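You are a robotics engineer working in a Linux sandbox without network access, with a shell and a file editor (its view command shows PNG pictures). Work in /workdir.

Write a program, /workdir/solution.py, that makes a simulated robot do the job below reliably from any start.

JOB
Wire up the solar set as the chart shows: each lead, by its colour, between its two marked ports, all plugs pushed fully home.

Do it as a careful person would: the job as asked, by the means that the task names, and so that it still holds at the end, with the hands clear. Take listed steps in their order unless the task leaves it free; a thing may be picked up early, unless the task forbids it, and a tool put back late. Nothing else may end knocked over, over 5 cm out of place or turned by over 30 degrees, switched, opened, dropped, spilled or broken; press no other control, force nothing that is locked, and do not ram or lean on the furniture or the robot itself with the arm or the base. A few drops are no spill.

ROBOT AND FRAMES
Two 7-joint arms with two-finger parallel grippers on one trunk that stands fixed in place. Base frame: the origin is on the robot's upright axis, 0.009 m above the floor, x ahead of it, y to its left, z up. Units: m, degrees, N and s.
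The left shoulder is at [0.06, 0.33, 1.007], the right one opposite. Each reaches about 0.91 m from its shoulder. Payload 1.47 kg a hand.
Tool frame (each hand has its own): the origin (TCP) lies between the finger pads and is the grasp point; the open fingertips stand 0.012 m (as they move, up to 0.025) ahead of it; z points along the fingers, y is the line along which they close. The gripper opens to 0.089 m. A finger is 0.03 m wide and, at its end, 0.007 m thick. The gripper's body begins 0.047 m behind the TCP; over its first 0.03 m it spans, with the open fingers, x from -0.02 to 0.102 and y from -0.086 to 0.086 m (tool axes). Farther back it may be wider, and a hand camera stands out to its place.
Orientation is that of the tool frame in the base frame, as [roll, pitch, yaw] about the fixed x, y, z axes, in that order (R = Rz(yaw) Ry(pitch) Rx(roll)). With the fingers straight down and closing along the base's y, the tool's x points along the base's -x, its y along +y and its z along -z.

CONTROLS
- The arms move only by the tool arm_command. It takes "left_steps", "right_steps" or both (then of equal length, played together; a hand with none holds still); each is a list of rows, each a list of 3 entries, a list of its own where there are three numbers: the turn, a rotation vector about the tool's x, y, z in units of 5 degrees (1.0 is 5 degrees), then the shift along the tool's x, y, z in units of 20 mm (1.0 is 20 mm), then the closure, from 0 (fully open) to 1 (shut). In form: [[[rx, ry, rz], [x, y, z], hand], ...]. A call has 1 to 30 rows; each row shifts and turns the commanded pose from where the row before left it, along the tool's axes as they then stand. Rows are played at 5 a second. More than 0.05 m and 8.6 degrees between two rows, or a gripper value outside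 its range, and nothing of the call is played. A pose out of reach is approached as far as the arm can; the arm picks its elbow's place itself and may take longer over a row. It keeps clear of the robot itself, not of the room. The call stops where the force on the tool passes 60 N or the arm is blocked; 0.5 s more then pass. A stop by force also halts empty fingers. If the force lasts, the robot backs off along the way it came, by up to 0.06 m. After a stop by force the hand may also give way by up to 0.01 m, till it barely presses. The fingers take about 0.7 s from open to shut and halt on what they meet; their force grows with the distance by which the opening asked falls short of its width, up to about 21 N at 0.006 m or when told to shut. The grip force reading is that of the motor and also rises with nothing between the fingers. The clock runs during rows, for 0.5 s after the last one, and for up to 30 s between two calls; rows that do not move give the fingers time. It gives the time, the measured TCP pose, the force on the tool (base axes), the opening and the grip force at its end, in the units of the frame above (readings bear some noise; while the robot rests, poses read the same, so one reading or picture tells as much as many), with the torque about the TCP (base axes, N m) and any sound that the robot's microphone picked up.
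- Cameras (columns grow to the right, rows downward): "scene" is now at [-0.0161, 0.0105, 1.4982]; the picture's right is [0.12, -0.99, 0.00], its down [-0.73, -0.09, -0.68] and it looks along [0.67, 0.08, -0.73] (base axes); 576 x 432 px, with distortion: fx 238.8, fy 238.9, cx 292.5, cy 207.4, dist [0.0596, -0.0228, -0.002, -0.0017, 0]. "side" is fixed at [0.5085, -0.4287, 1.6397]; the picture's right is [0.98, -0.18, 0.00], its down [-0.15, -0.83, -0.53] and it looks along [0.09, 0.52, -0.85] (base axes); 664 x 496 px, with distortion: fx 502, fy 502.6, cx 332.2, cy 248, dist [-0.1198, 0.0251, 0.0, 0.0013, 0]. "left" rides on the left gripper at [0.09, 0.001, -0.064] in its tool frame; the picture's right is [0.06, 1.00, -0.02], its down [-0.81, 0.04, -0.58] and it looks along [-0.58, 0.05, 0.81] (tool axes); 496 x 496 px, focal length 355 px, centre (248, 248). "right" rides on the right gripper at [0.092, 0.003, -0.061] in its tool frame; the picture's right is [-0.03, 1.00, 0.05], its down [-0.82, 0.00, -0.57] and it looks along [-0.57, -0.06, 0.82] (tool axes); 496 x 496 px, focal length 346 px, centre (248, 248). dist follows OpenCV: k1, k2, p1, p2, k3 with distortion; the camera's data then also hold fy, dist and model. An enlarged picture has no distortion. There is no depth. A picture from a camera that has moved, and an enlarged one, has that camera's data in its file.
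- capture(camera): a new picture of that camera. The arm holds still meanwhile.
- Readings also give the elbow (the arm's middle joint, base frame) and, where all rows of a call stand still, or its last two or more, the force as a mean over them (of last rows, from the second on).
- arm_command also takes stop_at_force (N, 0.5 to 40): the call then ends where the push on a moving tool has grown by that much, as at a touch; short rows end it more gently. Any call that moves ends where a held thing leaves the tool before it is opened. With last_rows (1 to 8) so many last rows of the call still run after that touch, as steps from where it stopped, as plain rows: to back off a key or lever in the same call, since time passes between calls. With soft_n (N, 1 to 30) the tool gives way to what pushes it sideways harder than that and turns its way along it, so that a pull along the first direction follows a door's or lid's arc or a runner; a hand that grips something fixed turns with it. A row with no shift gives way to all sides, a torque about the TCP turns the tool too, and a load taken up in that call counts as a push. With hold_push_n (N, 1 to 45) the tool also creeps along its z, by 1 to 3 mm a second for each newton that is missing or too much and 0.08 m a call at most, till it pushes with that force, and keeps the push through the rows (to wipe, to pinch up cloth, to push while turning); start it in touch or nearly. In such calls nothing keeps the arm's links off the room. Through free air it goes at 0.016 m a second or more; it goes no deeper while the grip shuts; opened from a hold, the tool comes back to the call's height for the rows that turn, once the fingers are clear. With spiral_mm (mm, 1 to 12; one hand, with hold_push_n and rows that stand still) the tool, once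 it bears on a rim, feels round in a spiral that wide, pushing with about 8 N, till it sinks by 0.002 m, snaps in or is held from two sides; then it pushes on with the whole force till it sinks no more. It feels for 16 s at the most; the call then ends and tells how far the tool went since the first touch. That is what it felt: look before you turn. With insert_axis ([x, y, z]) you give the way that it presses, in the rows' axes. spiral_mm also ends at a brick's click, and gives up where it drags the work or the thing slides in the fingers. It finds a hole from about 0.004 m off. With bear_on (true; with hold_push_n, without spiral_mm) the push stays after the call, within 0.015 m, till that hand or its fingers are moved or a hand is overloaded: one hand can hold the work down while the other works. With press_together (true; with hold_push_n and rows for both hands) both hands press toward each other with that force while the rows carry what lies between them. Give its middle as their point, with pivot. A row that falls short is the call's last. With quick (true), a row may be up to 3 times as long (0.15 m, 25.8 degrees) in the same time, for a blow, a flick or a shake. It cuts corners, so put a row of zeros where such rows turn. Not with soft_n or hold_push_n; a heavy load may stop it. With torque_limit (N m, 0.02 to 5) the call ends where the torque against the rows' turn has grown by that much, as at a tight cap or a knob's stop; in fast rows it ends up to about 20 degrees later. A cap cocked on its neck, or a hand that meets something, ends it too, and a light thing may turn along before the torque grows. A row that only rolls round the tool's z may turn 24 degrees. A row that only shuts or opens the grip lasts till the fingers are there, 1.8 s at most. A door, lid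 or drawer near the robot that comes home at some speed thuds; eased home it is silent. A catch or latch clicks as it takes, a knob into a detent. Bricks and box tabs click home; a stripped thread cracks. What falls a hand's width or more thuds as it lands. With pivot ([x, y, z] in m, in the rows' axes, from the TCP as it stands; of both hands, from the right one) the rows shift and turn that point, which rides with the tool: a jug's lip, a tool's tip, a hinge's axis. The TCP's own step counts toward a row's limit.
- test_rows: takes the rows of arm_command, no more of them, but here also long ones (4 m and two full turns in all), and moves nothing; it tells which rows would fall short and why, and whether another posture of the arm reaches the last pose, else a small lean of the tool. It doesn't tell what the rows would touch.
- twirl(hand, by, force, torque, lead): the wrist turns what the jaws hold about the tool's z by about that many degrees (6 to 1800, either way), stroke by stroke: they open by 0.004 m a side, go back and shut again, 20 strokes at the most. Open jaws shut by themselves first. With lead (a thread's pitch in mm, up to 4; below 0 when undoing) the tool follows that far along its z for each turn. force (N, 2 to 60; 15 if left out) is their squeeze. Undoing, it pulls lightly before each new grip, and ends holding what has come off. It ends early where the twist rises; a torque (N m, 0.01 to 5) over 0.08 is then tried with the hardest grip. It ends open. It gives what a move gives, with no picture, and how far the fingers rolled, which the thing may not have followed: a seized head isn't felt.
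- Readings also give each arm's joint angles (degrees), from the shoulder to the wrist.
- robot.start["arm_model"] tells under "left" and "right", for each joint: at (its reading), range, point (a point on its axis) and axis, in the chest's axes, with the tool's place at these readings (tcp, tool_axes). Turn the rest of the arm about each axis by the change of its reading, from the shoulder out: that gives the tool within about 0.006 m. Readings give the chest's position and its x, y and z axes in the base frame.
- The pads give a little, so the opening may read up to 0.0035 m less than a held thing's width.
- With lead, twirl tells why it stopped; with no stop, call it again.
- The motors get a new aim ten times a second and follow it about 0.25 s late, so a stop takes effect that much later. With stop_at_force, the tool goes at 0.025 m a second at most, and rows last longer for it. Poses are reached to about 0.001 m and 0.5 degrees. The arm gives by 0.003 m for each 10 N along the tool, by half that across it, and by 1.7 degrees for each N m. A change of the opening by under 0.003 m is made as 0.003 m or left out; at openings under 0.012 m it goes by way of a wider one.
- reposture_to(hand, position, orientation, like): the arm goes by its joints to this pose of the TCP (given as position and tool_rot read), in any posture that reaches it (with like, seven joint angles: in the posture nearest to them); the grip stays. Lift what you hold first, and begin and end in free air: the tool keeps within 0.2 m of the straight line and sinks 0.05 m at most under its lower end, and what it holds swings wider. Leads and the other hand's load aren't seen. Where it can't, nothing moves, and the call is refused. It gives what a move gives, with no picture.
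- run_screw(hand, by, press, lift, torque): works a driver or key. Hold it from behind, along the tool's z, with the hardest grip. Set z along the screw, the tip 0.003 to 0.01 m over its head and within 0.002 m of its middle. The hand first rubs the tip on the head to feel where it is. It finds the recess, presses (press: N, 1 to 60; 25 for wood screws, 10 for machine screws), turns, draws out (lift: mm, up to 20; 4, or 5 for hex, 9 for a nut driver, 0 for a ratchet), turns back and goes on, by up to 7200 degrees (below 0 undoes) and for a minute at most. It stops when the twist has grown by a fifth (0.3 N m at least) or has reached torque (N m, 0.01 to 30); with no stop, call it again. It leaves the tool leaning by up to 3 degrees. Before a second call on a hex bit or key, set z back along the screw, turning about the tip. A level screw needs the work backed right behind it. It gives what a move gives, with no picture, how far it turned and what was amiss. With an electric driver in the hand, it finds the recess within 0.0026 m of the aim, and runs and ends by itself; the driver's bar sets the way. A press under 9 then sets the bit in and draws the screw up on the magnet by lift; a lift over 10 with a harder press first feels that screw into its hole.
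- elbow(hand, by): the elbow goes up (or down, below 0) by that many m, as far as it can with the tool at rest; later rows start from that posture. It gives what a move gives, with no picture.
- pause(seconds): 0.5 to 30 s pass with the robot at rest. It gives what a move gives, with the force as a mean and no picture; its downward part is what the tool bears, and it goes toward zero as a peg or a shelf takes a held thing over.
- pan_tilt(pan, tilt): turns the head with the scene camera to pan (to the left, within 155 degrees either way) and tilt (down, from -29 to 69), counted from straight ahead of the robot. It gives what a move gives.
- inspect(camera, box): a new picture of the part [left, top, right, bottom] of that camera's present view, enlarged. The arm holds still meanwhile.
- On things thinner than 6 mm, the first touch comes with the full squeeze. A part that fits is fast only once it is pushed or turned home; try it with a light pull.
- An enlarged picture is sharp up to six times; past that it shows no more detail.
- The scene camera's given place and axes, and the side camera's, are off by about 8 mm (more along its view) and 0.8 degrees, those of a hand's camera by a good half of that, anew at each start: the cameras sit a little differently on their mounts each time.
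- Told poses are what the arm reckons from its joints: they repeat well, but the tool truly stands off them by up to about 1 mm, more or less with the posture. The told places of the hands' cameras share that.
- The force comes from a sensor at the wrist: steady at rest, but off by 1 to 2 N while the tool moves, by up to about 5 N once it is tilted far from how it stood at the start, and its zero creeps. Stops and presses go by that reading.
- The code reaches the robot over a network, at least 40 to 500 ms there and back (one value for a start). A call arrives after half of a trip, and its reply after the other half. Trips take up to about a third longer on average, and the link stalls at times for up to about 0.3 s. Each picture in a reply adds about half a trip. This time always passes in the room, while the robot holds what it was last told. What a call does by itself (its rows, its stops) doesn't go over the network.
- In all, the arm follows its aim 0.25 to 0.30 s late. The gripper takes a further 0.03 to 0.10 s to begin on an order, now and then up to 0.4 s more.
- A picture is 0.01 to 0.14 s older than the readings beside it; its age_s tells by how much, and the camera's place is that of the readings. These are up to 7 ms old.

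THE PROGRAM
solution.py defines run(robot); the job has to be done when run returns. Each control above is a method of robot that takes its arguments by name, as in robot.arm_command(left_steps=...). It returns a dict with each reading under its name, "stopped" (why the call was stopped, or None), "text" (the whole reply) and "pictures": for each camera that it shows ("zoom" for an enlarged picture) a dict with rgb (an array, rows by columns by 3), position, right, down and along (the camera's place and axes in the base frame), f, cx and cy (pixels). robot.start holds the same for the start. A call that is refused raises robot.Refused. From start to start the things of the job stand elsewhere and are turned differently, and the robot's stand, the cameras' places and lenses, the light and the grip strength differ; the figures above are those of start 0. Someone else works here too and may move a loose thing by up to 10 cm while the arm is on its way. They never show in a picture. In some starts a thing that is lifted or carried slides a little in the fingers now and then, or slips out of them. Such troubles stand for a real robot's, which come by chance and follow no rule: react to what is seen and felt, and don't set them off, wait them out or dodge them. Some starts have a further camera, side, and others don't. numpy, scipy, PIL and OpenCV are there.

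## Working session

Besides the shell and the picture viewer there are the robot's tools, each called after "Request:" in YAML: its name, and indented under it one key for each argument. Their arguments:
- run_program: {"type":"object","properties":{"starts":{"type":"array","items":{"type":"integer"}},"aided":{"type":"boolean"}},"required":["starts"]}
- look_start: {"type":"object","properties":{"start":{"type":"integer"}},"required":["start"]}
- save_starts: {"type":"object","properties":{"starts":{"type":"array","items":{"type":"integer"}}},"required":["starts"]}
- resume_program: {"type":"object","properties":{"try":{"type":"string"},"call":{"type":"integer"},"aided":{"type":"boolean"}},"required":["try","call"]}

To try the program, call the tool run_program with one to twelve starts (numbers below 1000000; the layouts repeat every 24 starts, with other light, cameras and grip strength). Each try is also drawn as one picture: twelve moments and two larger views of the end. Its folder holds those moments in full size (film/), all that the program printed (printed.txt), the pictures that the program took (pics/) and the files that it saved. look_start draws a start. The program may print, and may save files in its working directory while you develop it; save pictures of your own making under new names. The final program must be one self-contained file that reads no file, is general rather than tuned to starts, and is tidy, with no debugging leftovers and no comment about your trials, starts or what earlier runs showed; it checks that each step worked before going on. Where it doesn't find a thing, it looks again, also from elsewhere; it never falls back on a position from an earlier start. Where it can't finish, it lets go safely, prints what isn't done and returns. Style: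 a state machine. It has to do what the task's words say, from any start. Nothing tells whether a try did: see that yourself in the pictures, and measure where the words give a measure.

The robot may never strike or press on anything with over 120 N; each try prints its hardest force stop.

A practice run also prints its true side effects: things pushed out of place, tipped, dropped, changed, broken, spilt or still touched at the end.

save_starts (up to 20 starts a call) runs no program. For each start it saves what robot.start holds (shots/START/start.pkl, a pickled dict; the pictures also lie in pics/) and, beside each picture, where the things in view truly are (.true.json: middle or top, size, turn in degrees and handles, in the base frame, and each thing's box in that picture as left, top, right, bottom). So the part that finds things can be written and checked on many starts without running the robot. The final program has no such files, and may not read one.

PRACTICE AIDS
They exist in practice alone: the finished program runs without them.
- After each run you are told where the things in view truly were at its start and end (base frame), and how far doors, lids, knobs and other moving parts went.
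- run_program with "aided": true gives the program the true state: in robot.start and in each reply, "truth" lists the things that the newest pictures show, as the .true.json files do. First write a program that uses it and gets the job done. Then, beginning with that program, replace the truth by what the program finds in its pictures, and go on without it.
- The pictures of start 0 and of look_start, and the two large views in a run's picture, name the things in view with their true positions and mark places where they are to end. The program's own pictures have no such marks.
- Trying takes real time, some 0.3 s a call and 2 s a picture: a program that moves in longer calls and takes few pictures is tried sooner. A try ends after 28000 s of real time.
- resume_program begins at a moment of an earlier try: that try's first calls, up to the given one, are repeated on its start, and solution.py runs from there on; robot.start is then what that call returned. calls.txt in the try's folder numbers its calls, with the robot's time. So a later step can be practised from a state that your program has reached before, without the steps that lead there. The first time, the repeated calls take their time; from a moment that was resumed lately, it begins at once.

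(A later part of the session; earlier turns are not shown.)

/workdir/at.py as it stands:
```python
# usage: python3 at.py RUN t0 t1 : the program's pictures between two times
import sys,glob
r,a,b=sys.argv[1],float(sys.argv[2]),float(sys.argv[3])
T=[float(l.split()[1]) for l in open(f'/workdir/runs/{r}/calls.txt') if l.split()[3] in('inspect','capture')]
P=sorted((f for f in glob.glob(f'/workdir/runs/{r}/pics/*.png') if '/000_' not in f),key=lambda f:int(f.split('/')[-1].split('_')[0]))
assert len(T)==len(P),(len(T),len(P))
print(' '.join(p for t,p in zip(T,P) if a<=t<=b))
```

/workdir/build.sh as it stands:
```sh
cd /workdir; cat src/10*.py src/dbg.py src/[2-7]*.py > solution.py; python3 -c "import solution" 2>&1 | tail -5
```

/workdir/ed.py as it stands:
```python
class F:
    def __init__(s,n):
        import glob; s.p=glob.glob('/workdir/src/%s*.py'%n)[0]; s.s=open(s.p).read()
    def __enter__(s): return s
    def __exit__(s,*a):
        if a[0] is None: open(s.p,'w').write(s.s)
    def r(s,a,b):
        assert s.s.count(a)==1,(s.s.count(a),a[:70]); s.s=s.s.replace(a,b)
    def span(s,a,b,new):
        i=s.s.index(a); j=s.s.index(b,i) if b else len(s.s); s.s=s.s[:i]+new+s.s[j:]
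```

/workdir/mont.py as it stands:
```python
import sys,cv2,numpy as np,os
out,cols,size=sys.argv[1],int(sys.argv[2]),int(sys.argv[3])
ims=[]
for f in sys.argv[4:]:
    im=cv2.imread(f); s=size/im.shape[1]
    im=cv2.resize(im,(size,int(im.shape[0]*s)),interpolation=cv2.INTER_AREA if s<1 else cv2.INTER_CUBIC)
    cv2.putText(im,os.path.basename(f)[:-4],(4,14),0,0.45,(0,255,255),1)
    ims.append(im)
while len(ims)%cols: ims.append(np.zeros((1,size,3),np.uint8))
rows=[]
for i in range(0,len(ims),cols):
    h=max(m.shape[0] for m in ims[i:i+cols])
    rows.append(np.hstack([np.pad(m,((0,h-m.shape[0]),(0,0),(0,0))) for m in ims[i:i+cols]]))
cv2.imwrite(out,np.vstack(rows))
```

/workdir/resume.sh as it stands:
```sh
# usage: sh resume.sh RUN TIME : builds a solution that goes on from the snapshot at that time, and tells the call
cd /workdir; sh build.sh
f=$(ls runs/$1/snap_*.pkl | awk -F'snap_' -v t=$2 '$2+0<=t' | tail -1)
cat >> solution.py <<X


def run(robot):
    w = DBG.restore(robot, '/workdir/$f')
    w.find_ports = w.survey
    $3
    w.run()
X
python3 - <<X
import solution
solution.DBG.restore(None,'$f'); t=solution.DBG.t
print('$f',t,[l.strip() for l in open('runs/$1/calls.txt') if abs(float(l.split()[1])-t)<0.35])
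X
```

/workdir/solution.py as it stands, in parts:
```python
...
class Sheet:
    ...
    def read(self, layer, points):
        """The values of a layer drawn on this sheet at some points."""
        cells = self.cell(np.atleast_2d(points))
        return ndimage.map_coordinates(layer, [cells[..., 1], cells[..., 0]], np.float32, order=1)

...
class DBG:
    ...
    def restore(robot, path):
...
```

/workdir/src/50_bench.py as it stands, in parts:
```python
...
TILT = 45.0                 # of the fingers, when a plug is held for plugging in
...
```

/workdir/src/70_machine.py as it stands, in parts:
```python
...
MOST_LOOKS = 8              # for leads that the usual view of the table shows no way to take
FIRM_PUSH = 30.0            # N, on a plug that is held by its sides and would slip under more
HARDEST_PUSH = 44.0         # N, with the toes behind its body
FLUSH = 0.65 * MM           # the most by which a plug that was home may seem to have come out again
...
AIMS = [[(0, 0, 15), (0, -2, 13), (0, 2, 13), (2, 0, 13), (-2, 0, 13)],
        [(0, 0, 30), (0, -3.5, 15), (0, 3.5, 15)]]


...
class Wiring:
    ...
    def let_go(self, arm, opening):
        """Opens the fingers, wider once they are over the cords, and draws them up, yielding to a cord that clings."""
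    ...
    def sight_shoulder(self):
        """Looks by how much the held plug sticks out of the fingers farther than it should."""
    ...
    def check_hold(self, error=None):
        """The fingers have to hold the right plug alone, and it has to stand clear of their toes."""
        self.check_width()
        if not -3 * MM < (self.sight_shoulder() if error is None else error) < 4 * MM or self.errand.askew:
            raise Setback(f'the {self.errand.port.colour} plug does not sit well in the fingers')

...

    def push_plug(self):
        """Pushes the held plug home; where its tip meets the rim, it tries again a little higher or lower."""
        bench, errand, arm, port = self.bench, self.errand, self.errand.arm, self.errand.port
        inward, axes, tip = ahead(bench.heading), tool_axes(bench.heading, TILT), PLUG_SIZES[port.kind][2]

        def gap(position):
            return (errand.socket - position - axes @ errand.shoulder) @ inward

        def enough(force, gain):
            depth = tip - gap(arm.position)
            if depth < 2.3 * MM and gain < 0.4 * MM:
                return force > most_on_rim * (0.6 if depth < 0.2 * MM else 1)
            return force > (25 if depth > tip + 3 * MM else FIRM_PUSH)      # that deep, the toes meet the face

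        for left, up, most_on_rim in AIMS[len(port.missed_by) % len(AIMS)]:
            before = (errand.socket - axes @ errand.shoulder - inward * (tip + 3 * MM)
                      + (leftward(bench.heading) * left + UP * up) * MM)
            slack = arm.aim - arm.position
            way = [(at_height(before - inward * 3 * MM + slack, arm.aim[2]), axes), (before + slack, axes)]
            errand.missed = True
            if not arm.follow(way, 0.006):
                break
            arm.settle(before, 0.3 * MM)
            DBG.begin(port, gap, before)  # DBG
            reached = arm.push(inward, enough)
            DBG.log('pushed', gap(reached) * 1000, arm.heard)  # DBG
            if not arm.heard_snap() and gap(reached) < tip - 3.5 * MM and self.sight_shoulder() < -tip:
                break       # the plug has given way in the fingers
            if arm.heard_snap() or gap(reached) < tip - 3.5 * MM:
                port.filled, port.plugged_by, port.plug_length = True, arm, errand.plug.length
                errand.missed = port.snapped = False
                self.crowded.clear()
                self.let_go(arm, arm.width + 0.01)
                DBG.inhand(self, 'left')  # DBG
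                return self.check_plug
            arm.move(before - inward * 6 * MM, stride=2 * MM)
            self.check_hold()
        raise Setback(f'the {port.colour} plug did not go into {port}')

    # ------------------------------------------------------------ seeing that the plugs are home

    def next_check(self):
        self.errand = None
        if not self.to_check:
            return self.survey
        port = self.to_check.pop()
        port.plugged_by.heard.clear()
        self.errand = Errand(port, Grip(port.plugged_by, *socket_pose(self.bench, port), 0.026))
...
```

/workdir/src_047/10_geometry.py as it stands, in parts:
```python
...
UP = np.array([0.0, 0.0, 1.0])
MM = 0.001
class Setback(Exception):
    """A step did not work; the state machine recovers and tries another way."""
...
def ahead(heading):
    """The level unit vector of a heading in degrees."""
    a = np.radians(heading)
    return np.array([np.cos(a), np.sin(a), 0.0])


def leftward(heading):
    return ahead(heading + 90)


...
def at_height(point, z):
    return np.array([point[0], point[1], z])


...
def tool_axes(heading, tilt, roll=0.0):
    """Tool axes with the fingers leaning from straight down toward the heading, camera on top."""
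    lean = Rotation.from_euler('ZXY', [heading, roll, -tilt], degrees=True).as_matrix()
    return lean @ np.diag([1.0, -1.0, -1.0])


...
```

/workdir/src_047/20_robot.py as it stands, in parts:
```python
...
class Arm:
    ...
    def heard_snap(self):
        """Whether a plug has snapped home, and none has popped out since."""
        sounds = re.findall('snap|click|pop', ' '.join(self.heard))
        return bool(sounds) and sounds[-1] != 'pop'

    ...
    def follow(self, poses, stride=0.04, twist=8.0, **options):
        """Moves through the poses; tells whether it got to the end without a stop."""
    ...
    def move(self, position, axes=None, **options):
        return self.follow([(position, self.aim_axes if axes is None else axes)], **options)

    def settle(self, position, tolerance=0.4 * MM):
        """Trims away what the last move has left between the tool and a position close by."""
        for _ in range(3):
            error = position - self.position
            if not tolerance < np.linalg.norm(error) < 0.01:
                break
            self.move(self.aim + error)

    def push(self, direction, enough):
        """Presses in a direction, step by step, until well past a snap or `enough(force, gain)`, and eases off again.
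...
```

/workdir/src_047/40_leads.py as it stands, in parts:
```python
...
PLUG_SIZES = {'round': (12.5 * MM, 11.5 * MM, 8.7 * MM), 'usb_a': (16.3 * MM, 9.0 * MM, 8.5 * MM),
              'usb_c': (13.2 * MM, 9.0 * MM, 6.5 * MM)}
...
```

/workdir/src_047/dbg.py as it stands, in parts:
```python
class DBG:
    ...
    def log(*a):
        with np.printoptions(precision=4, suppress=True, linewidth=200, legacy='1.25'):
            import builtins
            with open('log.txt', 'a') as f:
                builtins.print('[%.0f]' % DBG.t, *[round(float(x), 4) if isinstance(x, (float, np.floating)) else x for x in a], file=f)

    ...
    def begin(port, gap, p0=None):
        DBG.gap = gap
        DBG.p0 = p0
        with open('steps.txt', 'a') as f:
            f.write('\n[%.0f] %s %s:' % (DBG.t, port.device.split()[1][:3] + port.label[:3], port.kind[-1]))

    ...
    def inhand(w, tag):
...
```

View /tmp/m.png

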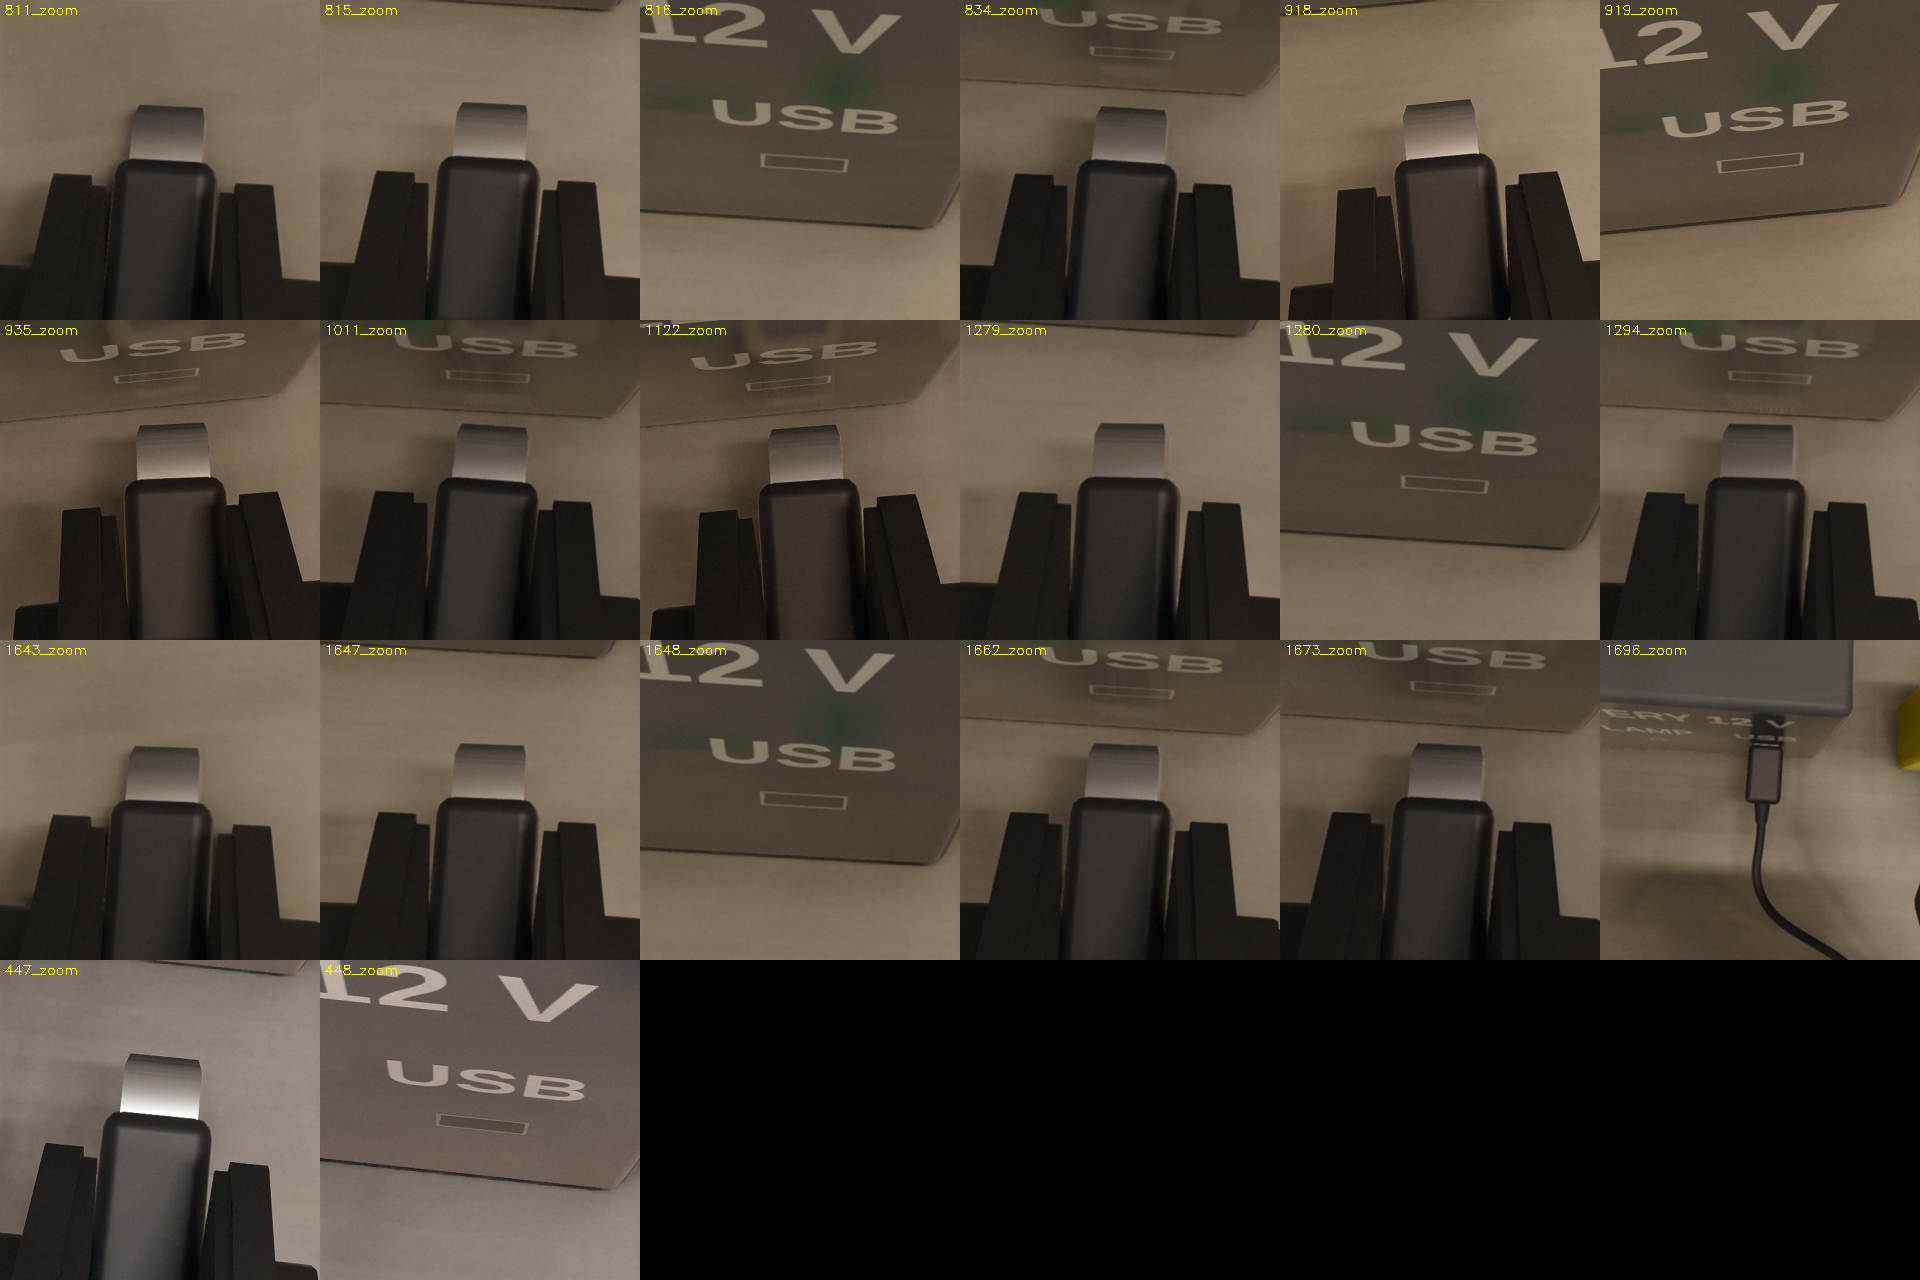

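```bash
cd /workdir && grep -n "PLUG_SIZES =" -B1 -A2 src/*.py; cat > /tmp/e.py <<'E'
from ed import F
with F('70') as f:
    f.span('''    def push_plug(self):''','''    # ------------------------------------------------------------ seeing that the plugs are home''','''    def push_plug(self):
        """Pushes the held plug home; where its tip meets the rim, it tries again a little higher or lower."""
        bench, errand, arm, port = self.bench, self.errand, self.errand.arm, self.errand.port
        inward, axes, tip = ahead(bench.heading), tool_axes(bench.heading, TILT), PLUG_SIZES[port.kind][2]
        for left, up, most_on_rim in AIMS[len(port.missed_by) % len(AIMS)]:
            before = (errand.socket - axes @ errand.shoulder - inward * (tip + 3 * MM)
                      + (leftward(bench.heading) * left + UP * up) * MM)
            slack = arm.aim - arm.position
            way = [(at_height(before - inward * 3 * MM + slack, arm.aim[2]), axes), (before + slack, axes)]
            errand.missed = True
            if not arm.follow(way, 0.006):
                break
            arm.settle(before, 0.3 * MM)
            depth = self.push_on(axes, most_on_rim)
            if MM < depth < CAUGHT and port.kind != 'round':
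                depth = self.rock(depth, ROLLS)
            if CAUGHT < depth < tip:
                depth = self.rock(depth, PITCHES)
            if not arm.heard_snap() and depth > CAUGHT and self.sight_shoulder() < -tip:
                break       # the plug has given way in the fingers
            if arm.heard_snap() or depth > CAUGHT:
                port.filled, port.plugged_by, port.plug_length = True, arm, errand.plug.length
                errand.missed = port.snapped = False
                self.crowded.clear()
                self.let_go(arm, arm.width + 0.01)
                DBG.inhand(self, 'left')  # DBG
                return self.check_plug
            arm.move(before - inward * 6 * MM, axes, stride=2 * MM)
            self.check_hold()
        raise Setback(f'the {port.colour} plug did not go into {port}')

    def push_on(self, axes, most_on_rim):
        """Pushes the held plug on from where it stands; gives how deep its tip has got into the port."""
        errand, arm = self.errand, self.errand.arm
        inward, tip = ahead(self.bench.heading), PLUG_SIZES[errand.port.kind][2]

        def depth_at(position):
            return tip + (position + axes @ errand.shoulder - errand.socket) @ inward

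        def enough(force, gain):
            depth = depth_at(arm.position)
            if depth < 2.3 * MM and gain < 0.4 * MM:
                return force > most_on_rim * (0.6 if depth < 0.2 * MM else 1)
            return force > USUAL_PUSH

        DBG.begin(errand.port, lambda p: tip - depth_at(p))  # DBG
        return depth_at(arm.push(inward, enough))

    def rock(self, depth, leans):
        """Leans a plug that has jammed part way in, pushing again at each lean; gives how deep it has got."""
        arm, mouth = self.errand.arm, self.errand.socket
        for pitch, roll in leans:
            if arm.heard_snap():
                break
            DBG.log('rock', pitch, roll, depth * 1000)  # DBG
            axes = tool_axes(self.bench.heading, TILT + pitch, roll)
            arm.move(mouth + axes @ arm.aim_axes.T @ (arm.aim - mouth), axes, twist=3.0, stop_at_force=15)
            depth = self.push_on(axes, 18)
        return depth

''')
    f.r('''FIRM_PUSH = 30.0            # N, on a plug that is held by its sides and would slip under more
''','''USUAL_PUSH = 25.0           # N; a plug that takes more has most likely jammed
FIRM_PUSH = 30.0            # N, on a plug that is held by its sides and would slip under more
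''')
    f.r('''        [(0, 0, 30), (0, -3.5, 15), (0, 3.5, 15)]]
''','''        [(0, 0, 25), (0, -3.5, 15), (0, 3.5, 15)]]
CAUGHT = 3.5 * MM           # a tip that has got this deep stays in its port
# The leans, in degrees of pitch and roll, for a flat plug that jams in a port's mouth and for any that jams deeper in.
ROLLS = [(0, 9), (0, -9), (0, 0)]
PITCHES = [(6, 0), (11, 0), (0, 0)]
''')
E
python3 /tmp/e.py 2>&1 | tail; cat tale.py; sh resume.sh 046_start98 460 "w.bench.calibrations={a:itertools.count(1) for a in w.bench.arms}; w.next_check=w.finish"
```

```text
src/40_leads.py-9-# Usual width and height of the body, and length of the metal tip, of each kind of plug.
src/40_leads.py:10:PLUG_SIZES = {'round': (12.5 * MM, 11.5 * MM, 8.7 * MM), 'usb_a': (16.3 * MM, 9.0 * MM, 8.5 * MM),
src/40_leads.py-11-              'usb_c': (13.2 * MM, 9.0 * MM, 6.5 * MM)}
src/40_leads.py-12-
# usage: tale.py 020 : one compact line of errands per start
import sys,re,glob
for r in sorted(glob.glob('/workdir/runs/%s*'%sys.argv[1])):
    out=[];n=-1
    for l in open(r+'/log.txt'):
        if '] pic ' in l: n+=1
        m=re.search(r">> (take|drag|haul)_\w+ \('(.*?)'",l)
        if m: w=m[2].split(); out.append('%d%s%s'%(n,m[1][0].upper() if m[1]!='drag' else 'd',(w[1] if w[-1]=='POWER' else w[-1]).lower()[:3]+('2' if w[-2:]==['FAN','POWER'] else '')))
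        m=re.search(r'\] drag (\w+) (\w+) (\w+)',l)
        if m: out[-1]+='.'+('P' if m[2]=='True' else m[1][:3])+'^'*(m[3]=='True')
        m=re.search(r'SETBACK (.*)',l)
        if m:
            k=[v for k,v in {'no room':'room','no longer':'gone','cannot be taken':'lost','come down':'down','come along':'along','alone':'width','sit well':'sit','caught':'caught','missed':'missed','follow':'way','not go into':'into','not go home':'home'}.items() if k in m[1]]
            out.append('!'+(k[0] if k else m[1][:40]))
        if '] pushed' in l and 'snap' not in l: out.append('rim')
        if '] pressed' in l: out.append('PRESS')
        if 'MSG' in l: out.append('{'+re.search(r"\['(.*?)'",l)[1][-60:][:28]+'}' if 'heard' in l else '{slip}' if 'left the tool' in l else '{msg}')
        if '>> look_again' in l: out.append('LOOK')
    t=' '.join(out).replace(' !','!'); t=re.sub(r'( \{msg\})+',' {m}',t); t=re.sub(r'(?: rim){2,}',lambda m:' rim%d'%(len(m[0])//4),t); print(r.split('_start')[1]+':',t)
runs/046_start98/snap_0449.pkl 449.6 ['345 449.6 s pause', '346 449.8 s inspect']
```

```bash
cd /workdir && python3 - <<'E'
from ed import F
with F('70') as f:
    f.r('''            if not arm.heard_snap() and depth > CAUGHT and self.sight''','''            DBG.log('pushed', (tip - depth) * 1000, arm.heard)  # DBG
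            if not arm.heard_snap() and depth > CAUGHT and self.sight''')
s=open('tale.py').read()
if 'ROCK' not in s: open('tale.py','w').write(s.replace("        if '] pressed' in l","        if '] rock' in l: out.append('ROCK')\n        if '] pressed' in l"))
E
cat > multi.py <<'E'
# usage: multi.py 'code' RUN:TIME ... : one solution that resumes any of these snapshots
import sys,glob,os
os.system('sh build.sh')
import solution
S={}
for a in sys.argv[2:]:
    r,t=a.split(':'); f=[f for f in sorted(glob.glob(f'/workdir/runs/{r}/snap_*.pkl')) if int(f[-8:-4])<=int(t)][-1]
    solution.DBG.restore(None,f); t=solution.DBG.t; S[t]=f
    print(r,t,[l.strip() for l in open(f'runs/{r}/calls.txt') if abs(float(l.split()[1])-t)<0.35])
open('solution.py','a').write(f'''

def run(robot):
    S = {S!r}
    w = DBG.restore(robot, S[min(S, key=lambda t: abs(t - robot.start['t']))])
    w.bench.calibrations = {{a: itertools.count(1) for a in w.bench.arms}}
    w.find_ports = w.survey
    {sys.argv[1]}
    w.run()
''')
E
python3 multi.py "w.next_check=w.finish" 046_start98:460 047_start116:900 047_start82:911 046_start93:630
```

```text
046_start98 449.6 ['345 449.6 s pause', '346 449.8 s inspect']
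047_start116 891.4 ['776 891.4 s pause', '777 891.4 s inspect']
047_start82 905.4 ['743 905.4 s arm_command']
046_start93 612.9 ['449 612.9 s pause', '450 613.1 s inspect']
```

Request:
resume_program:
  try: "046_start98"
  call: 345

```text
start 98: the program ran to its end; ended at 549 s after 69 calls; force stops 0; side effects: none; picture: runs/048_start98/film.png
truly, at the start (base frame, m): yellow lead middle [0.559, 0.529, 0.737]; yellow plug middle [0.521, 0.654, 0.74], turned -9.0 degrees; yellow plug middle [0.647, 0.426, 0.74], turned -168.0 degrees; red lead middle [0.561, 0.456, 0.739]; red plug middle [0.605, 0.591, 0.74], turned -27.0 degrees; red plug middle [0.58, 0.321, 0.74], turned -145.0 degrees; blue lead middle [0.554, 0.146, 0.736]; blue plug middle [0.498, 0.397, 0.74], turned -31.0 degrees; blue plug middle [0.607, -0.122, 0.74], turned -172.0 degrees; green lead middle [0.639, -0.001, 0.737]; green plug middle [0.632, 0.194, 0.74], turned 16.0 degrees; green plug middle [0.692, -0.184, 0.74], turned -146.0 degrees; black lead middle [0.636, 0.09, 0.74]; black plug middle [0.688, 0.214, 0.738], turned -12.0 degrees; black plug middle [0.689, -0.007, 0.739], turned -112.0 degrees
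truly, at the end (base frame, m): yellow lead middle [0.533, 0.522, 0.747]; yellow plug middle [0.504, 0.651, 0.74], turned -4.0 degrees; yellow plug middle [0.635, 0.478, 0.773], turned -78.0 degrees; red lead middle [0.582, 0.366, 0.764]; red plug middle [0.648, 0.421, 0.773], turned -77.0 degrees; red plug middle [0.67, 0.328, 0.773], turned -77.0 degrees; blue lead middle [0.576, 0.149, 0.737]; blue plug middle [0.493, 0.406, 0.74], turned -4.0 degrees; blue plug middle [0.607, -0.124, 0.74], turned -174.0 degrees; green lead middle [0.638, -0.001, 0.737]; green plug middle [0.632, 0.194, 0.74], turned 16.0 degrees; green plug middle [0.692, -0.184, 0.74], turned -146.0 degrees; black lead middle [0.611, 0.144, 0.74]; black plug middle [0.611, 0.287, 0.739], turned 1.0 degrees; black plug middle [0.672, 0.018, 0.739], turned -144.0 degrees
Not done: no plug is home in SOLAR PANEL OUT, HOUSE BATTERY FAN, HOUSE BATTERY LAMP, HOUSE BATTERY USB, WEATHER RADIO POWER, CAMP LANTERN POWER, CABIN FAN POWER
```

Request:
resume_program:
  try: "047_start116"
  call: 776

```text
start 116: the program ran to its end; ended at 986 s after 76 calls; force stops 0; side effects: none; picture: runs/049_start116/film.png
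truly, at the start (base frame, m): yellow lead middle [0.576, 0.387, 0.747]; yellow plug middle [0.587, 0.531, 0.749], turned -5.0 degrees; yellow plug middle [0.566, 0.254, 0.75], turned -168.0 degrees; red lead middle [0.618, 0.42, 0.744]; red plug middle [0.677, 0.542, 0.747], turned -28.0 degrees; red plug middle [0.643, 0.289, 0.747], turned -153.0 degrees; blue lead middle [0.628, 0.053, 0.744]; blue plug middle [0.601, 0.297, 0.747], turned 61.0 degrees; blue plug middle [0.702, -0.205, 0.747], turned -152.0 degrees; green lead middle [0.568, -0.018, 0.744]; green plug middle [0.576, 0.171, 0.747], turned -43.0 degrees; green plug middle [0.573, -0.217, 0.747], turned 167.0 degrees; black lead middle [0.684, 0.007, 0.745]; black plug middle [0.636, 0.142, 0.746], turned 55.0 degrees; black plug middle [0.721, -0.137, 0.746], turned -165.0 degrees
truly, at the end (base frame, m): yellow lead middle [0.621, 0.468, 0.768]; yellow plug middle [0.683, 0.54, 0.781], turned -85.0 degrees; yellow plug middle [0.693, 0.4, 0.781], turned -85.0 degrees; red lead middle [0.624, 0.295, 0.769]; red plug middle [0.699, 0.341, 0.781], turned -85.0 degrees; red plug middle [0.706, 0.248, 0.781], turned -85.0 degrees; blue lead middle [0.624, -0.014, 0.756]; blue plug middle [0.71, 0.197, 0.781], turned -85.0 degrees; blue plug middle [0.742, -0.213, 0.781], turned -86.0 degrees; green lead middle [0.64, 0.008, 0.766]; green plug middle [0.714, 0.145, 0.78], turned -85.0 degrees; green plug middle [0.734, -0.103, 0.781], turned -85.0 degrees; black lead middle [0.642, 0.043, 0.771]; black plug middle [0.718, 0.093, 0.781], turned -85.0 degrees; black plug middle [0.722, -0.004, 0.783], turned -85.0 degrees
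```

Request:
resume_program:
  try: "047_start82"
  call: 743

```text
start 82: the program ran to its end; ended at 978 s after 53 calls; force stops 0; side effects: none; picture: runs/050_start82/film.png
truly, at the start (base frame, m): yellow lead middle [0.575, 0.143, 0.75]; yellow plug middle [0.567, 0.287, 0.752], turned 4.0 degrees; yellow plug middle [0.584, -0.002, 0.752], turned -177.0 degrees; red lead middle [0.677, 0.119, 0.75]; red plug middle [0.701, 0.253, 0.752], turned -20.0 degrees; red plug middle [0.678, -0.02, 0.752], turned 179.0 degrees; blue lead middle [0.585, -0.081, 0.749]; blue plug middle [0.624, 0.201, 0.752], turned -8.0 degrees; blue plug middle [0.542, -0.363, 0.752], turned 172.0 degrees; green lead middle [0.617, -0.305, 0.749]; green plug middle [0.692, -0.124, 0.752], turned -32.0 degrees; green plug middle [0.561, -0.49, 0.752], turned 177.0 degrees; black lead middle [0.609, -0.32, 0.751]; black plug middle [0.585, -0.175, 0.751], turned 2.0 degrees; black plug middle [0.631, -0.454, 0.751], turned 152.0 degrees
truly, at the end (base frame, m): yellow lead middle [0.642, 0.226, 0.777]; yellow plug middle [0.719, 0.289, 0.784], turned -94.0 degrees; yellow plug middle [0.707, 0.148, 0.784], turned -94.0 degrees; red lead middle [0.626, 0.058, 0.777]; red plug middle [0.703, 0.092, 0.784], turned -94.0 degrees; red plug middle [0.698, -0.007, 0.784], turned -95.0 degrees; blue lead middle [0.579, -0.079, 0.749]; blue plug middle [0.624, 0.201, 0.752], turned -8.0 degrees; blue plug middle [0.512, -0.355, 0.752], turned 166.0 degrees; green lead middle [0.589, -0.205, 0.757]; green plug middle [0.638, -0.013, 0.753], turned -39.0 degrees; green plug middle [0.563, -0.4, 0.753], turned 132.0 degrees; black lead middle [0.61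, -0.213, 0.77]; black plug middle [0.688, -0.153, 0.784], turned -94.0 degrees; black plug middle [0.677, -0.253, 0.784], turned -98.0 degrees
Not done: no plug is home in HOUSE BATTERY FAN, HOUSE BATTERY LAMP, CAMP LANTERN POWER, CABIN FAN POWER
```

Request:
resume_program:
  try: "046_start93"
  call: 449

```text
start 93: the program ran to its end; ended at 627 s after 7 calls; force stops 0; side effects: none; picture: runs/051_start93/film.png
truly, at the start (base frame, m): yellow lead middle [0.7, 0.134, 0.746]; yellow plug middle [0.702, 0.275, 0.748], turned 2.0 degrees; yellow plug middle [0.653, 0.008, 0.749], turned 151.0 degrees; red lead middle [0.699, 0.208, 0.748]; red plug middle [0.704, 0.346, 0.748], turned 26.0 degrees; red plug middle [0.641, 0.078, 0.748], turned 141.0 degrees; blue lead middle [0.587, 0.057, 0.746]; blue plug middle [0.566, 0.341, 0.748], turned 4.0 degrees; blue plug middle [0.627, -0.225, 0.748], turned -166.0 degrees; green lead middle [0.586, -0.091, 0.746]; green plug middle [0.593, 0.107, 0.749], turned 4.0 degrees; green plug middle [0.576, -0.289, 0.748], turned -177.0 degrees; black lead middle [0.66, -0.228, 0.745]; black plug middle [0.638, -0.084, 0.747], turned 28.0 degrees; black plug middle [0.665, -0.373, 0.747], turned 158.0 degrees
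truly, at the end (base frame, m): yellow lead middle [0.61, 0.306, 0.76]; yellow plug middle [0.717, 0.376, 0.779], turned -93.0 degrees; yellow plug middle [0.549, 0.184, 0.75], turned 169.0 degrees; red lead middle [0.604, 0.155, 0.747]; red plug middle [0.71, 0.249, 0.748], turned -29.0 degrees; red plug middle [0.486, 0.082, 0.728], turned 105.0 degrees; blue lead middle [0.577, 0.06, 0.746]; blue plug middle [0.565, 0.343, 0.748], turned 4.0 degrees; blue plug middle [0.56, -0.224, 0.748], turned 172.0 degrees; green lead middle [0.578, -0.086, 0.745]; green plug middle [0.601, 0.111, 0.748], turned 2.0 degrees; green plug middle [0.535, -0.282, 0.748], turned 166.0 degrees; black lead middle [0.597, -0.113, 0.76]; black plug middle [0.588, 0.014, 0.75], turned 23.0 degrees; black plug middle [0.684, -0.167, 0.782], turned -93.0 degrees
Not done: no plug is home in CHARGE CONTROLLER SOLAR, CHARGE CONTROLLER BATTERY, HOUSE BATTERY CHARGE, HOUSE BATTERY FAN, HOUSE BATTERY LAMP, CAMP LANTERN POWER, CABIN FAN POWER
```

```bash
cd /workdir; for r in 048_start98 049_start116 050_start82 051_start93; do echo == $r; grep -v "pic \|choose" runs/$r/log.txt | cut -c1-170; cut -c1-420 runs/$r/steps.txt; echo; done 2>&1 | tail -120
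```

```text
== 048_start98
[450] >> survey 
[457] >> measure_port 
[469] adjust left [ 2.7 -4.7 -5.9 -5.5  2.6  9.1  0.  -0.   0.2 -0.2  0.1  1.  -0.3] miss 0.10 0.23 BATTERY [0.6613 0.4233 0.7721]
[469] >> take_plug ('CHARGE CONTROLLER BATTERY', 'left')
[484] touch -0.0684 0.7342 [0.  0.3 1. ] True
[488] hold 0.45 0.0127 -0.2228 0
[488] width 0.0127 0.0128 0.0269 1.0 [1.  0.5 3.6] 0.0 0.0 False
[488] >> carry_plug 
[498] hold -0.0 0.0123 0.2272 2
[498] >> line_up 
[498] aside round -0.12 0.38 0.2272
[498] >> push_plug 
[517] push [-29.   -4.7   2.4] []
[519] rock 6 0 5.6788
[528] push [-20.3  -3.7  -0.2] ['heard: snap']
[530] pushed -0.5773 ['heard: snap']
[538] >> check_plug 
[542] gap CHARGE CONTROLLER BATTERY True 138.0 -0.4788 True
[542] >> finish 
[549] END [0, 2, 1, 1, 1, 0, 1, 0, 0, 0] [0, 1, 1, 1, 0, 0, 0, 0, 0, 0] 3.5821

[504] CONBAT d: 8.0/1N(0.0,0.0|0,-0) 7.5/5N(-0.0,0.1|-0,-2) 7.4/9N(0.1,0.1|-0,-2) 7.1/12N(-0.1,0.4|-0,-2) 5.0/11N(0.1,1.5|-1,0) 4.2/13N(0.4,1.4|-2,-2) 3.8/16N(0.3,1.6|-1,-1) 3.3/18N(0.3,1.9|-0,-0) 3.4/24N(0.2,1.5|-1,-3) 3.0/29N(0.4,1.9|-2,-2)
[520] CONBAT d: 3.2/10N(0.0,0.0|-0,-4) 3.1/14N(-0.0,0.2|-0,-4) 1.3/14N(0.3,-0.1|-0,-1) -0.6/14N(0.3,0.0|-0,0)* -0.6/18N(0.3,-0.2|-0,-1)*

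== 049_start116
[891] >> survey 
[899] >> measure_port 
[908] adjust left [-0.9  4.1 -4.6  5.5  0.9 -2.1  0.   0.3  0.   0.1 -0.1 -0.1  0.1] miss 0.08 0.25 SOLAR [0.7072 0.4013 0.7811]
[908] >> take_plug ('CHARGE CONTROLLER SOLAR', 'left')
[922] touch 0.1247 0.7413 [0.2 0.6 0.3] True
[924] hold 0.15 0.0129 -0.0751 -2
[924] width 0.0129 0.0135 0.0285 1.0 [ 0.5  0.7 -0.1] 0.0 0.0 False
[924] >> carry_plug 
[933] hold 0.0 0.0129 -0.375 -2
[933] >> line_up 
[933] aside round 0.02 -0.3 -0.375
[933] >> push_plug 
[948] push [-27.1  -2.4   2.4] []
[949] rock 6 0 5.5936
[960] push [-30.4  -2.3  -0.9] []
[962] rock 11 0 13.8895
[967] push [-16.1  -1.1   0.1] ['heard: snap']
[969] pushed -6.8036 ['heard: snap']
[976] >> check_plug 
[980] gap CHARGE CONTROLLER SOLAR True 140.0 -0.5652 True
[980] >> finish 
[986] END [1, 1, 2, 1, 2, 1, 2, 2, 1, 1] [1, 1, 1, 1, 1, 1, 1, 1, 1, 1] 3.6624

[938] CONSOL d: 7.6/1N(0.0,0.0|1,0) 7.0/3N(-0.0,0.6|-0,0) 6.9/8N(0.0,0.7|1,-2) 5.3/9N(-0.2,1.9|1,-2) 5.0/13N(-0.4,2.4|1,-4) 4.4/15N(-0.2,2.1|1,-2) 3.9/18N(-0.3,2.1|1,-2) 3.1/23N(-0.1,2.1|1,-3) 3.1/27N(-0.3,1.7|0,-2)
[950] CONSOL d: 3.2/10N(0.0,0.0|2,-3) 3.0/13N(-0.3,0.1|1,-3) 2.9/17N(-0.1,-0.1|1,-3) 2.8/21N(-0.1,-0.1|1,-1) 2.9/24N(-0.4,-0.1|0,-1) -2.5/18N(-0.5,-0.2|-1,5) -2.5/24N(-0.5,-0.2|0,1) -4.5/25N(-0.2,0.0|0,0) -5.2/30N(-0.4,0.0|-0,1)
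[963] CONSOL d: -5.2/10N(0.0,0.0|2,-3) -6.5/11N(-0.3,0.2|1,-2)* -6.7/13N(-0.2,-0.2|1,-0)*

== 050_start82
[905] >> survey 
[918] >> measure_port 
[918] >> take_plug ('HOUSE BATTERY USB', 'right')
[938] touch -0.7878 0.7459 [0.3 0.4 1.2] True
[941] hold 0.15 0.0161 0.4859 0
[941] width 0.0161 0.0153 0.0252 1.0 [0.7 0.  1.2] 0.0 0.0 False
[941] >> carry_plug 
[947] hold -0.15 0.0161 -0.1143 0
[947] >> line_up 
[947] aside usb_a 0.0 0.38 -0.1143
[947] >> push_plug 
[962] push [-15.    1.1  -0.2] ['heard: snap']
[963] pushed 0.7585 ['heard: snap']
[970] >> check_plug 
[973] gap HOUSE BATTERY USB True 140.0 0.6785 True
[973] >> finish 
[978] END [1, 1, 2, 1, 0, 2, 5, 3, 0, 0] [1, 1, 1, 1, 0, 0, 1, 1, 0, 0] 3.3545

[952] BATUSB a: 8.2/2N(0.0,0.0|-0,-0) 7.1/4N(-0.0,0.0|-0,-0) 6.4/7N(0.2,-0.1|2,-3) 5.7/10N(0.3,-0.5|1,-3) 5.5/11N(0.3,-0.3|1,-1) 4.0/10N(0.3,0.1|-0,1) 1.5/10N(0.2,0.0|-0,0)* 0.9/12N(0.2,-0.3|-1,1)*

== 051_start93
[613] >> survey 
[625] >> finish 
[625] END [1, 1, 0, 1, 0, 0, 3, 2, 0, 0] [1, 0, 0, 0, 0, 0, 1, 1, 0, 0] 2.0553
cut: runs/051_start93/steps.txt: No such file or directory
```

```bash
cd /workdir && for s in 101 82; do echo == $s; grep "gap WEATHER\|pop\|boot\|pressed\|adjust.*POWER" runs/047_start$s/log.txt | sed 's/adjust \([a-z]*\) .*miss/adjust \1 miss/' | cut -c1-130; grep RADPOW runs/047_start$s/steps.txt | cut -c1-400; done;  python3 mont.py /tmp/m.png 6 320 $(for t in $(grep "gap WEATHER" runs/047_start101/log.txt | sed 's/\[\([0-9]*\)\].*/\1/'); do python3 at.py 047_start101 $((t-9)) $((t+1)); done)
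```

```text
== 101
[86] adjust right miss 0.11 0.26 POWER [ 0.4152 -0.7181  0.7693]
[220] adjust right miss 0.10 0.24 POWER [ 0.5305 -0.5425  0.7752]
[373] gap WEATHER RADIO POWER True 142.0 0.0735 True
[481] adjust right miss 0.10 0.24 POWER [ 0.4781 -0.6279  0.7694]
[1264] gap WEATHER RADIO POWER True 126.0 3.5806 False
[1274] boot 0.0139 [0.  2.3 2.6]
[1288] pressed [ 1.7448 -1.8104 -5.8741] []
[1307] gap WEATHER RADIO POWER True 136.0 7.6341 False
[1318] boot 0.0 [-0.3  1.9  2.5]
[1318] pressed [ 0.2996  0.7373 -0.5608] []
[1338] gap WEATHER RADIO POWER True 138.0 7.5385 False
[1350] boot 0.0 [-0.6  1.9  2.6]
[1350] pressed [ 0.0202 -0.307   0.0353] []
[1369] gap WEATHER RADIO POWER True 139.0 7.6357 False
[1380] boot 0.0 [-0.2  1.9  2.9]
[1452] MSG right ['heard: pop'] [ 0.4875 -0.5074  0.7628] [-0.3  1.6  2.6] 0.0139
[1529] gap WEATHER RADIO POWER True 141.0 0.2846 True
[347] RADPOW c: 6.9/3N(0.1,-0.1|1,-1) 6.0/5N(-0.2,-0.0|-1,1) 5.9/7N(0.0,-0.4|-2,0) 5.6/9N(-0.0,-0.1|-1,2) 5.3/12N(-0.4,0.1|-2,0) 5.0/14N(-0.5,0.3|-1,1) 3.2/13N(-0.5,-0.1|-1,2) 0.1/13N(-0.9,-0.5|-1,3)* -0.1/16N(-0.5,-0.2|-1,1)*
[1274] RADPOW c: 3.0/7N(0.0,0.0|1,-2) 3.1/10N(0.1,-0.5|2,-0) 3.1/12N(-0.1,-0.6|1,1) 2.8/14N(-0.0,-1.1|1,2) 2.7/18N(-0.1,-1.8|1,1) 2.6/20N(-0.2,-1.8|1,3) 1.7/24N(-0.2,-2.6|1,5) 1.8/26N(-0.4,-3.3|0,7) 0.9/30N(-0.2,-4.4|0,7)
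[1318] RADPOW c:
[1350] RADPOW c:
[1505] RADPOW c: 6.7/4N(-0.0,-0.3|-1,-2) 6.0/6N(0.6,0.3|-0,1) 5.8/10N(0.2,-0.2|-0,-1) 4.9/11N(0.4,0.0|-0,0) 4.8/15N(0.1,0.1|0,-2) 3.2/14N(-0.1,0.0|0,3) 0.2/12N(-0.0,-0.4|1,4)* 0.2/17N(-0.0,-0.4|1,2)*
== 82
[68] adjust right miss 0.13 0.24 POWER [ 0.6774 -0.4648  0.7839]
[603] adjust right miss 0.13 0.27 POWER [ 0.6909 -0.2556  0.7837]
[686] gap WEATHER RADIO POWER True 138.0 0.6978 True
[1428] adjust right miss 0.11 0.18 POWER [ 0.6774 -0.4651  0.7837]
[1702] adjust right miss 0.10 0.19 POWER [ 0.6852 -0.3555  0.784 ]
[1815] adjust right miss 0.10 0.25 POWER [ 0.6773 -0.4647  0.7839]
[2182] boot 0.0121 [ 0.6 -0.1  0.2]
[2191] pressed [ 0.334  -0.2241  0.1295] []
[2236] boot 0.0123 [0.7 0.7 0.4]
[2245] pressed [-0.2396 -0.5626  0.3593] []
[2298] gap WEATHER RADIO POWER True 39.0 7.1176 False
[2307] boot 0.0123 [-0.1  0.5  0. ]
[2317] pressed [ 0.0676  0.122  -0.0375] []
[2334] gap WEATHER RADIO POWER True 80.0 -0.3134 False
[665] RADPOW c: 5.6/2N(-0.0,-0.2|0,-1) 5.5/6N(-0.0,0.0|0,-3) 5.1/9N(0.3,-0.1|0,-4) 4.9/12N(0.2,0.2|0,-2) 5.0/15N(0.3,-0.1|-1,-2) 2.2/11N(0.5,-0.1|-2,2) 0.2/11N(0.3,-0.1|-2,2)* 0.1/14N(0.4,-0.2|-3,1)*
[2307] RADPOW c: 7.5/10N(0.0,0.0|1,-4) 7.4/13N(0.0,0.1|1,-3) 7.4/16N(-0.1,0.0|1,-3) 7.2/18N(0.0,-0.2|2,-2) 7.1/23N(-0.1,0.0|2,-2) 7.0/27N(-0.1,0.2|1,-1) 7.1/32N(-0.1,0.1|1,-2)
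```

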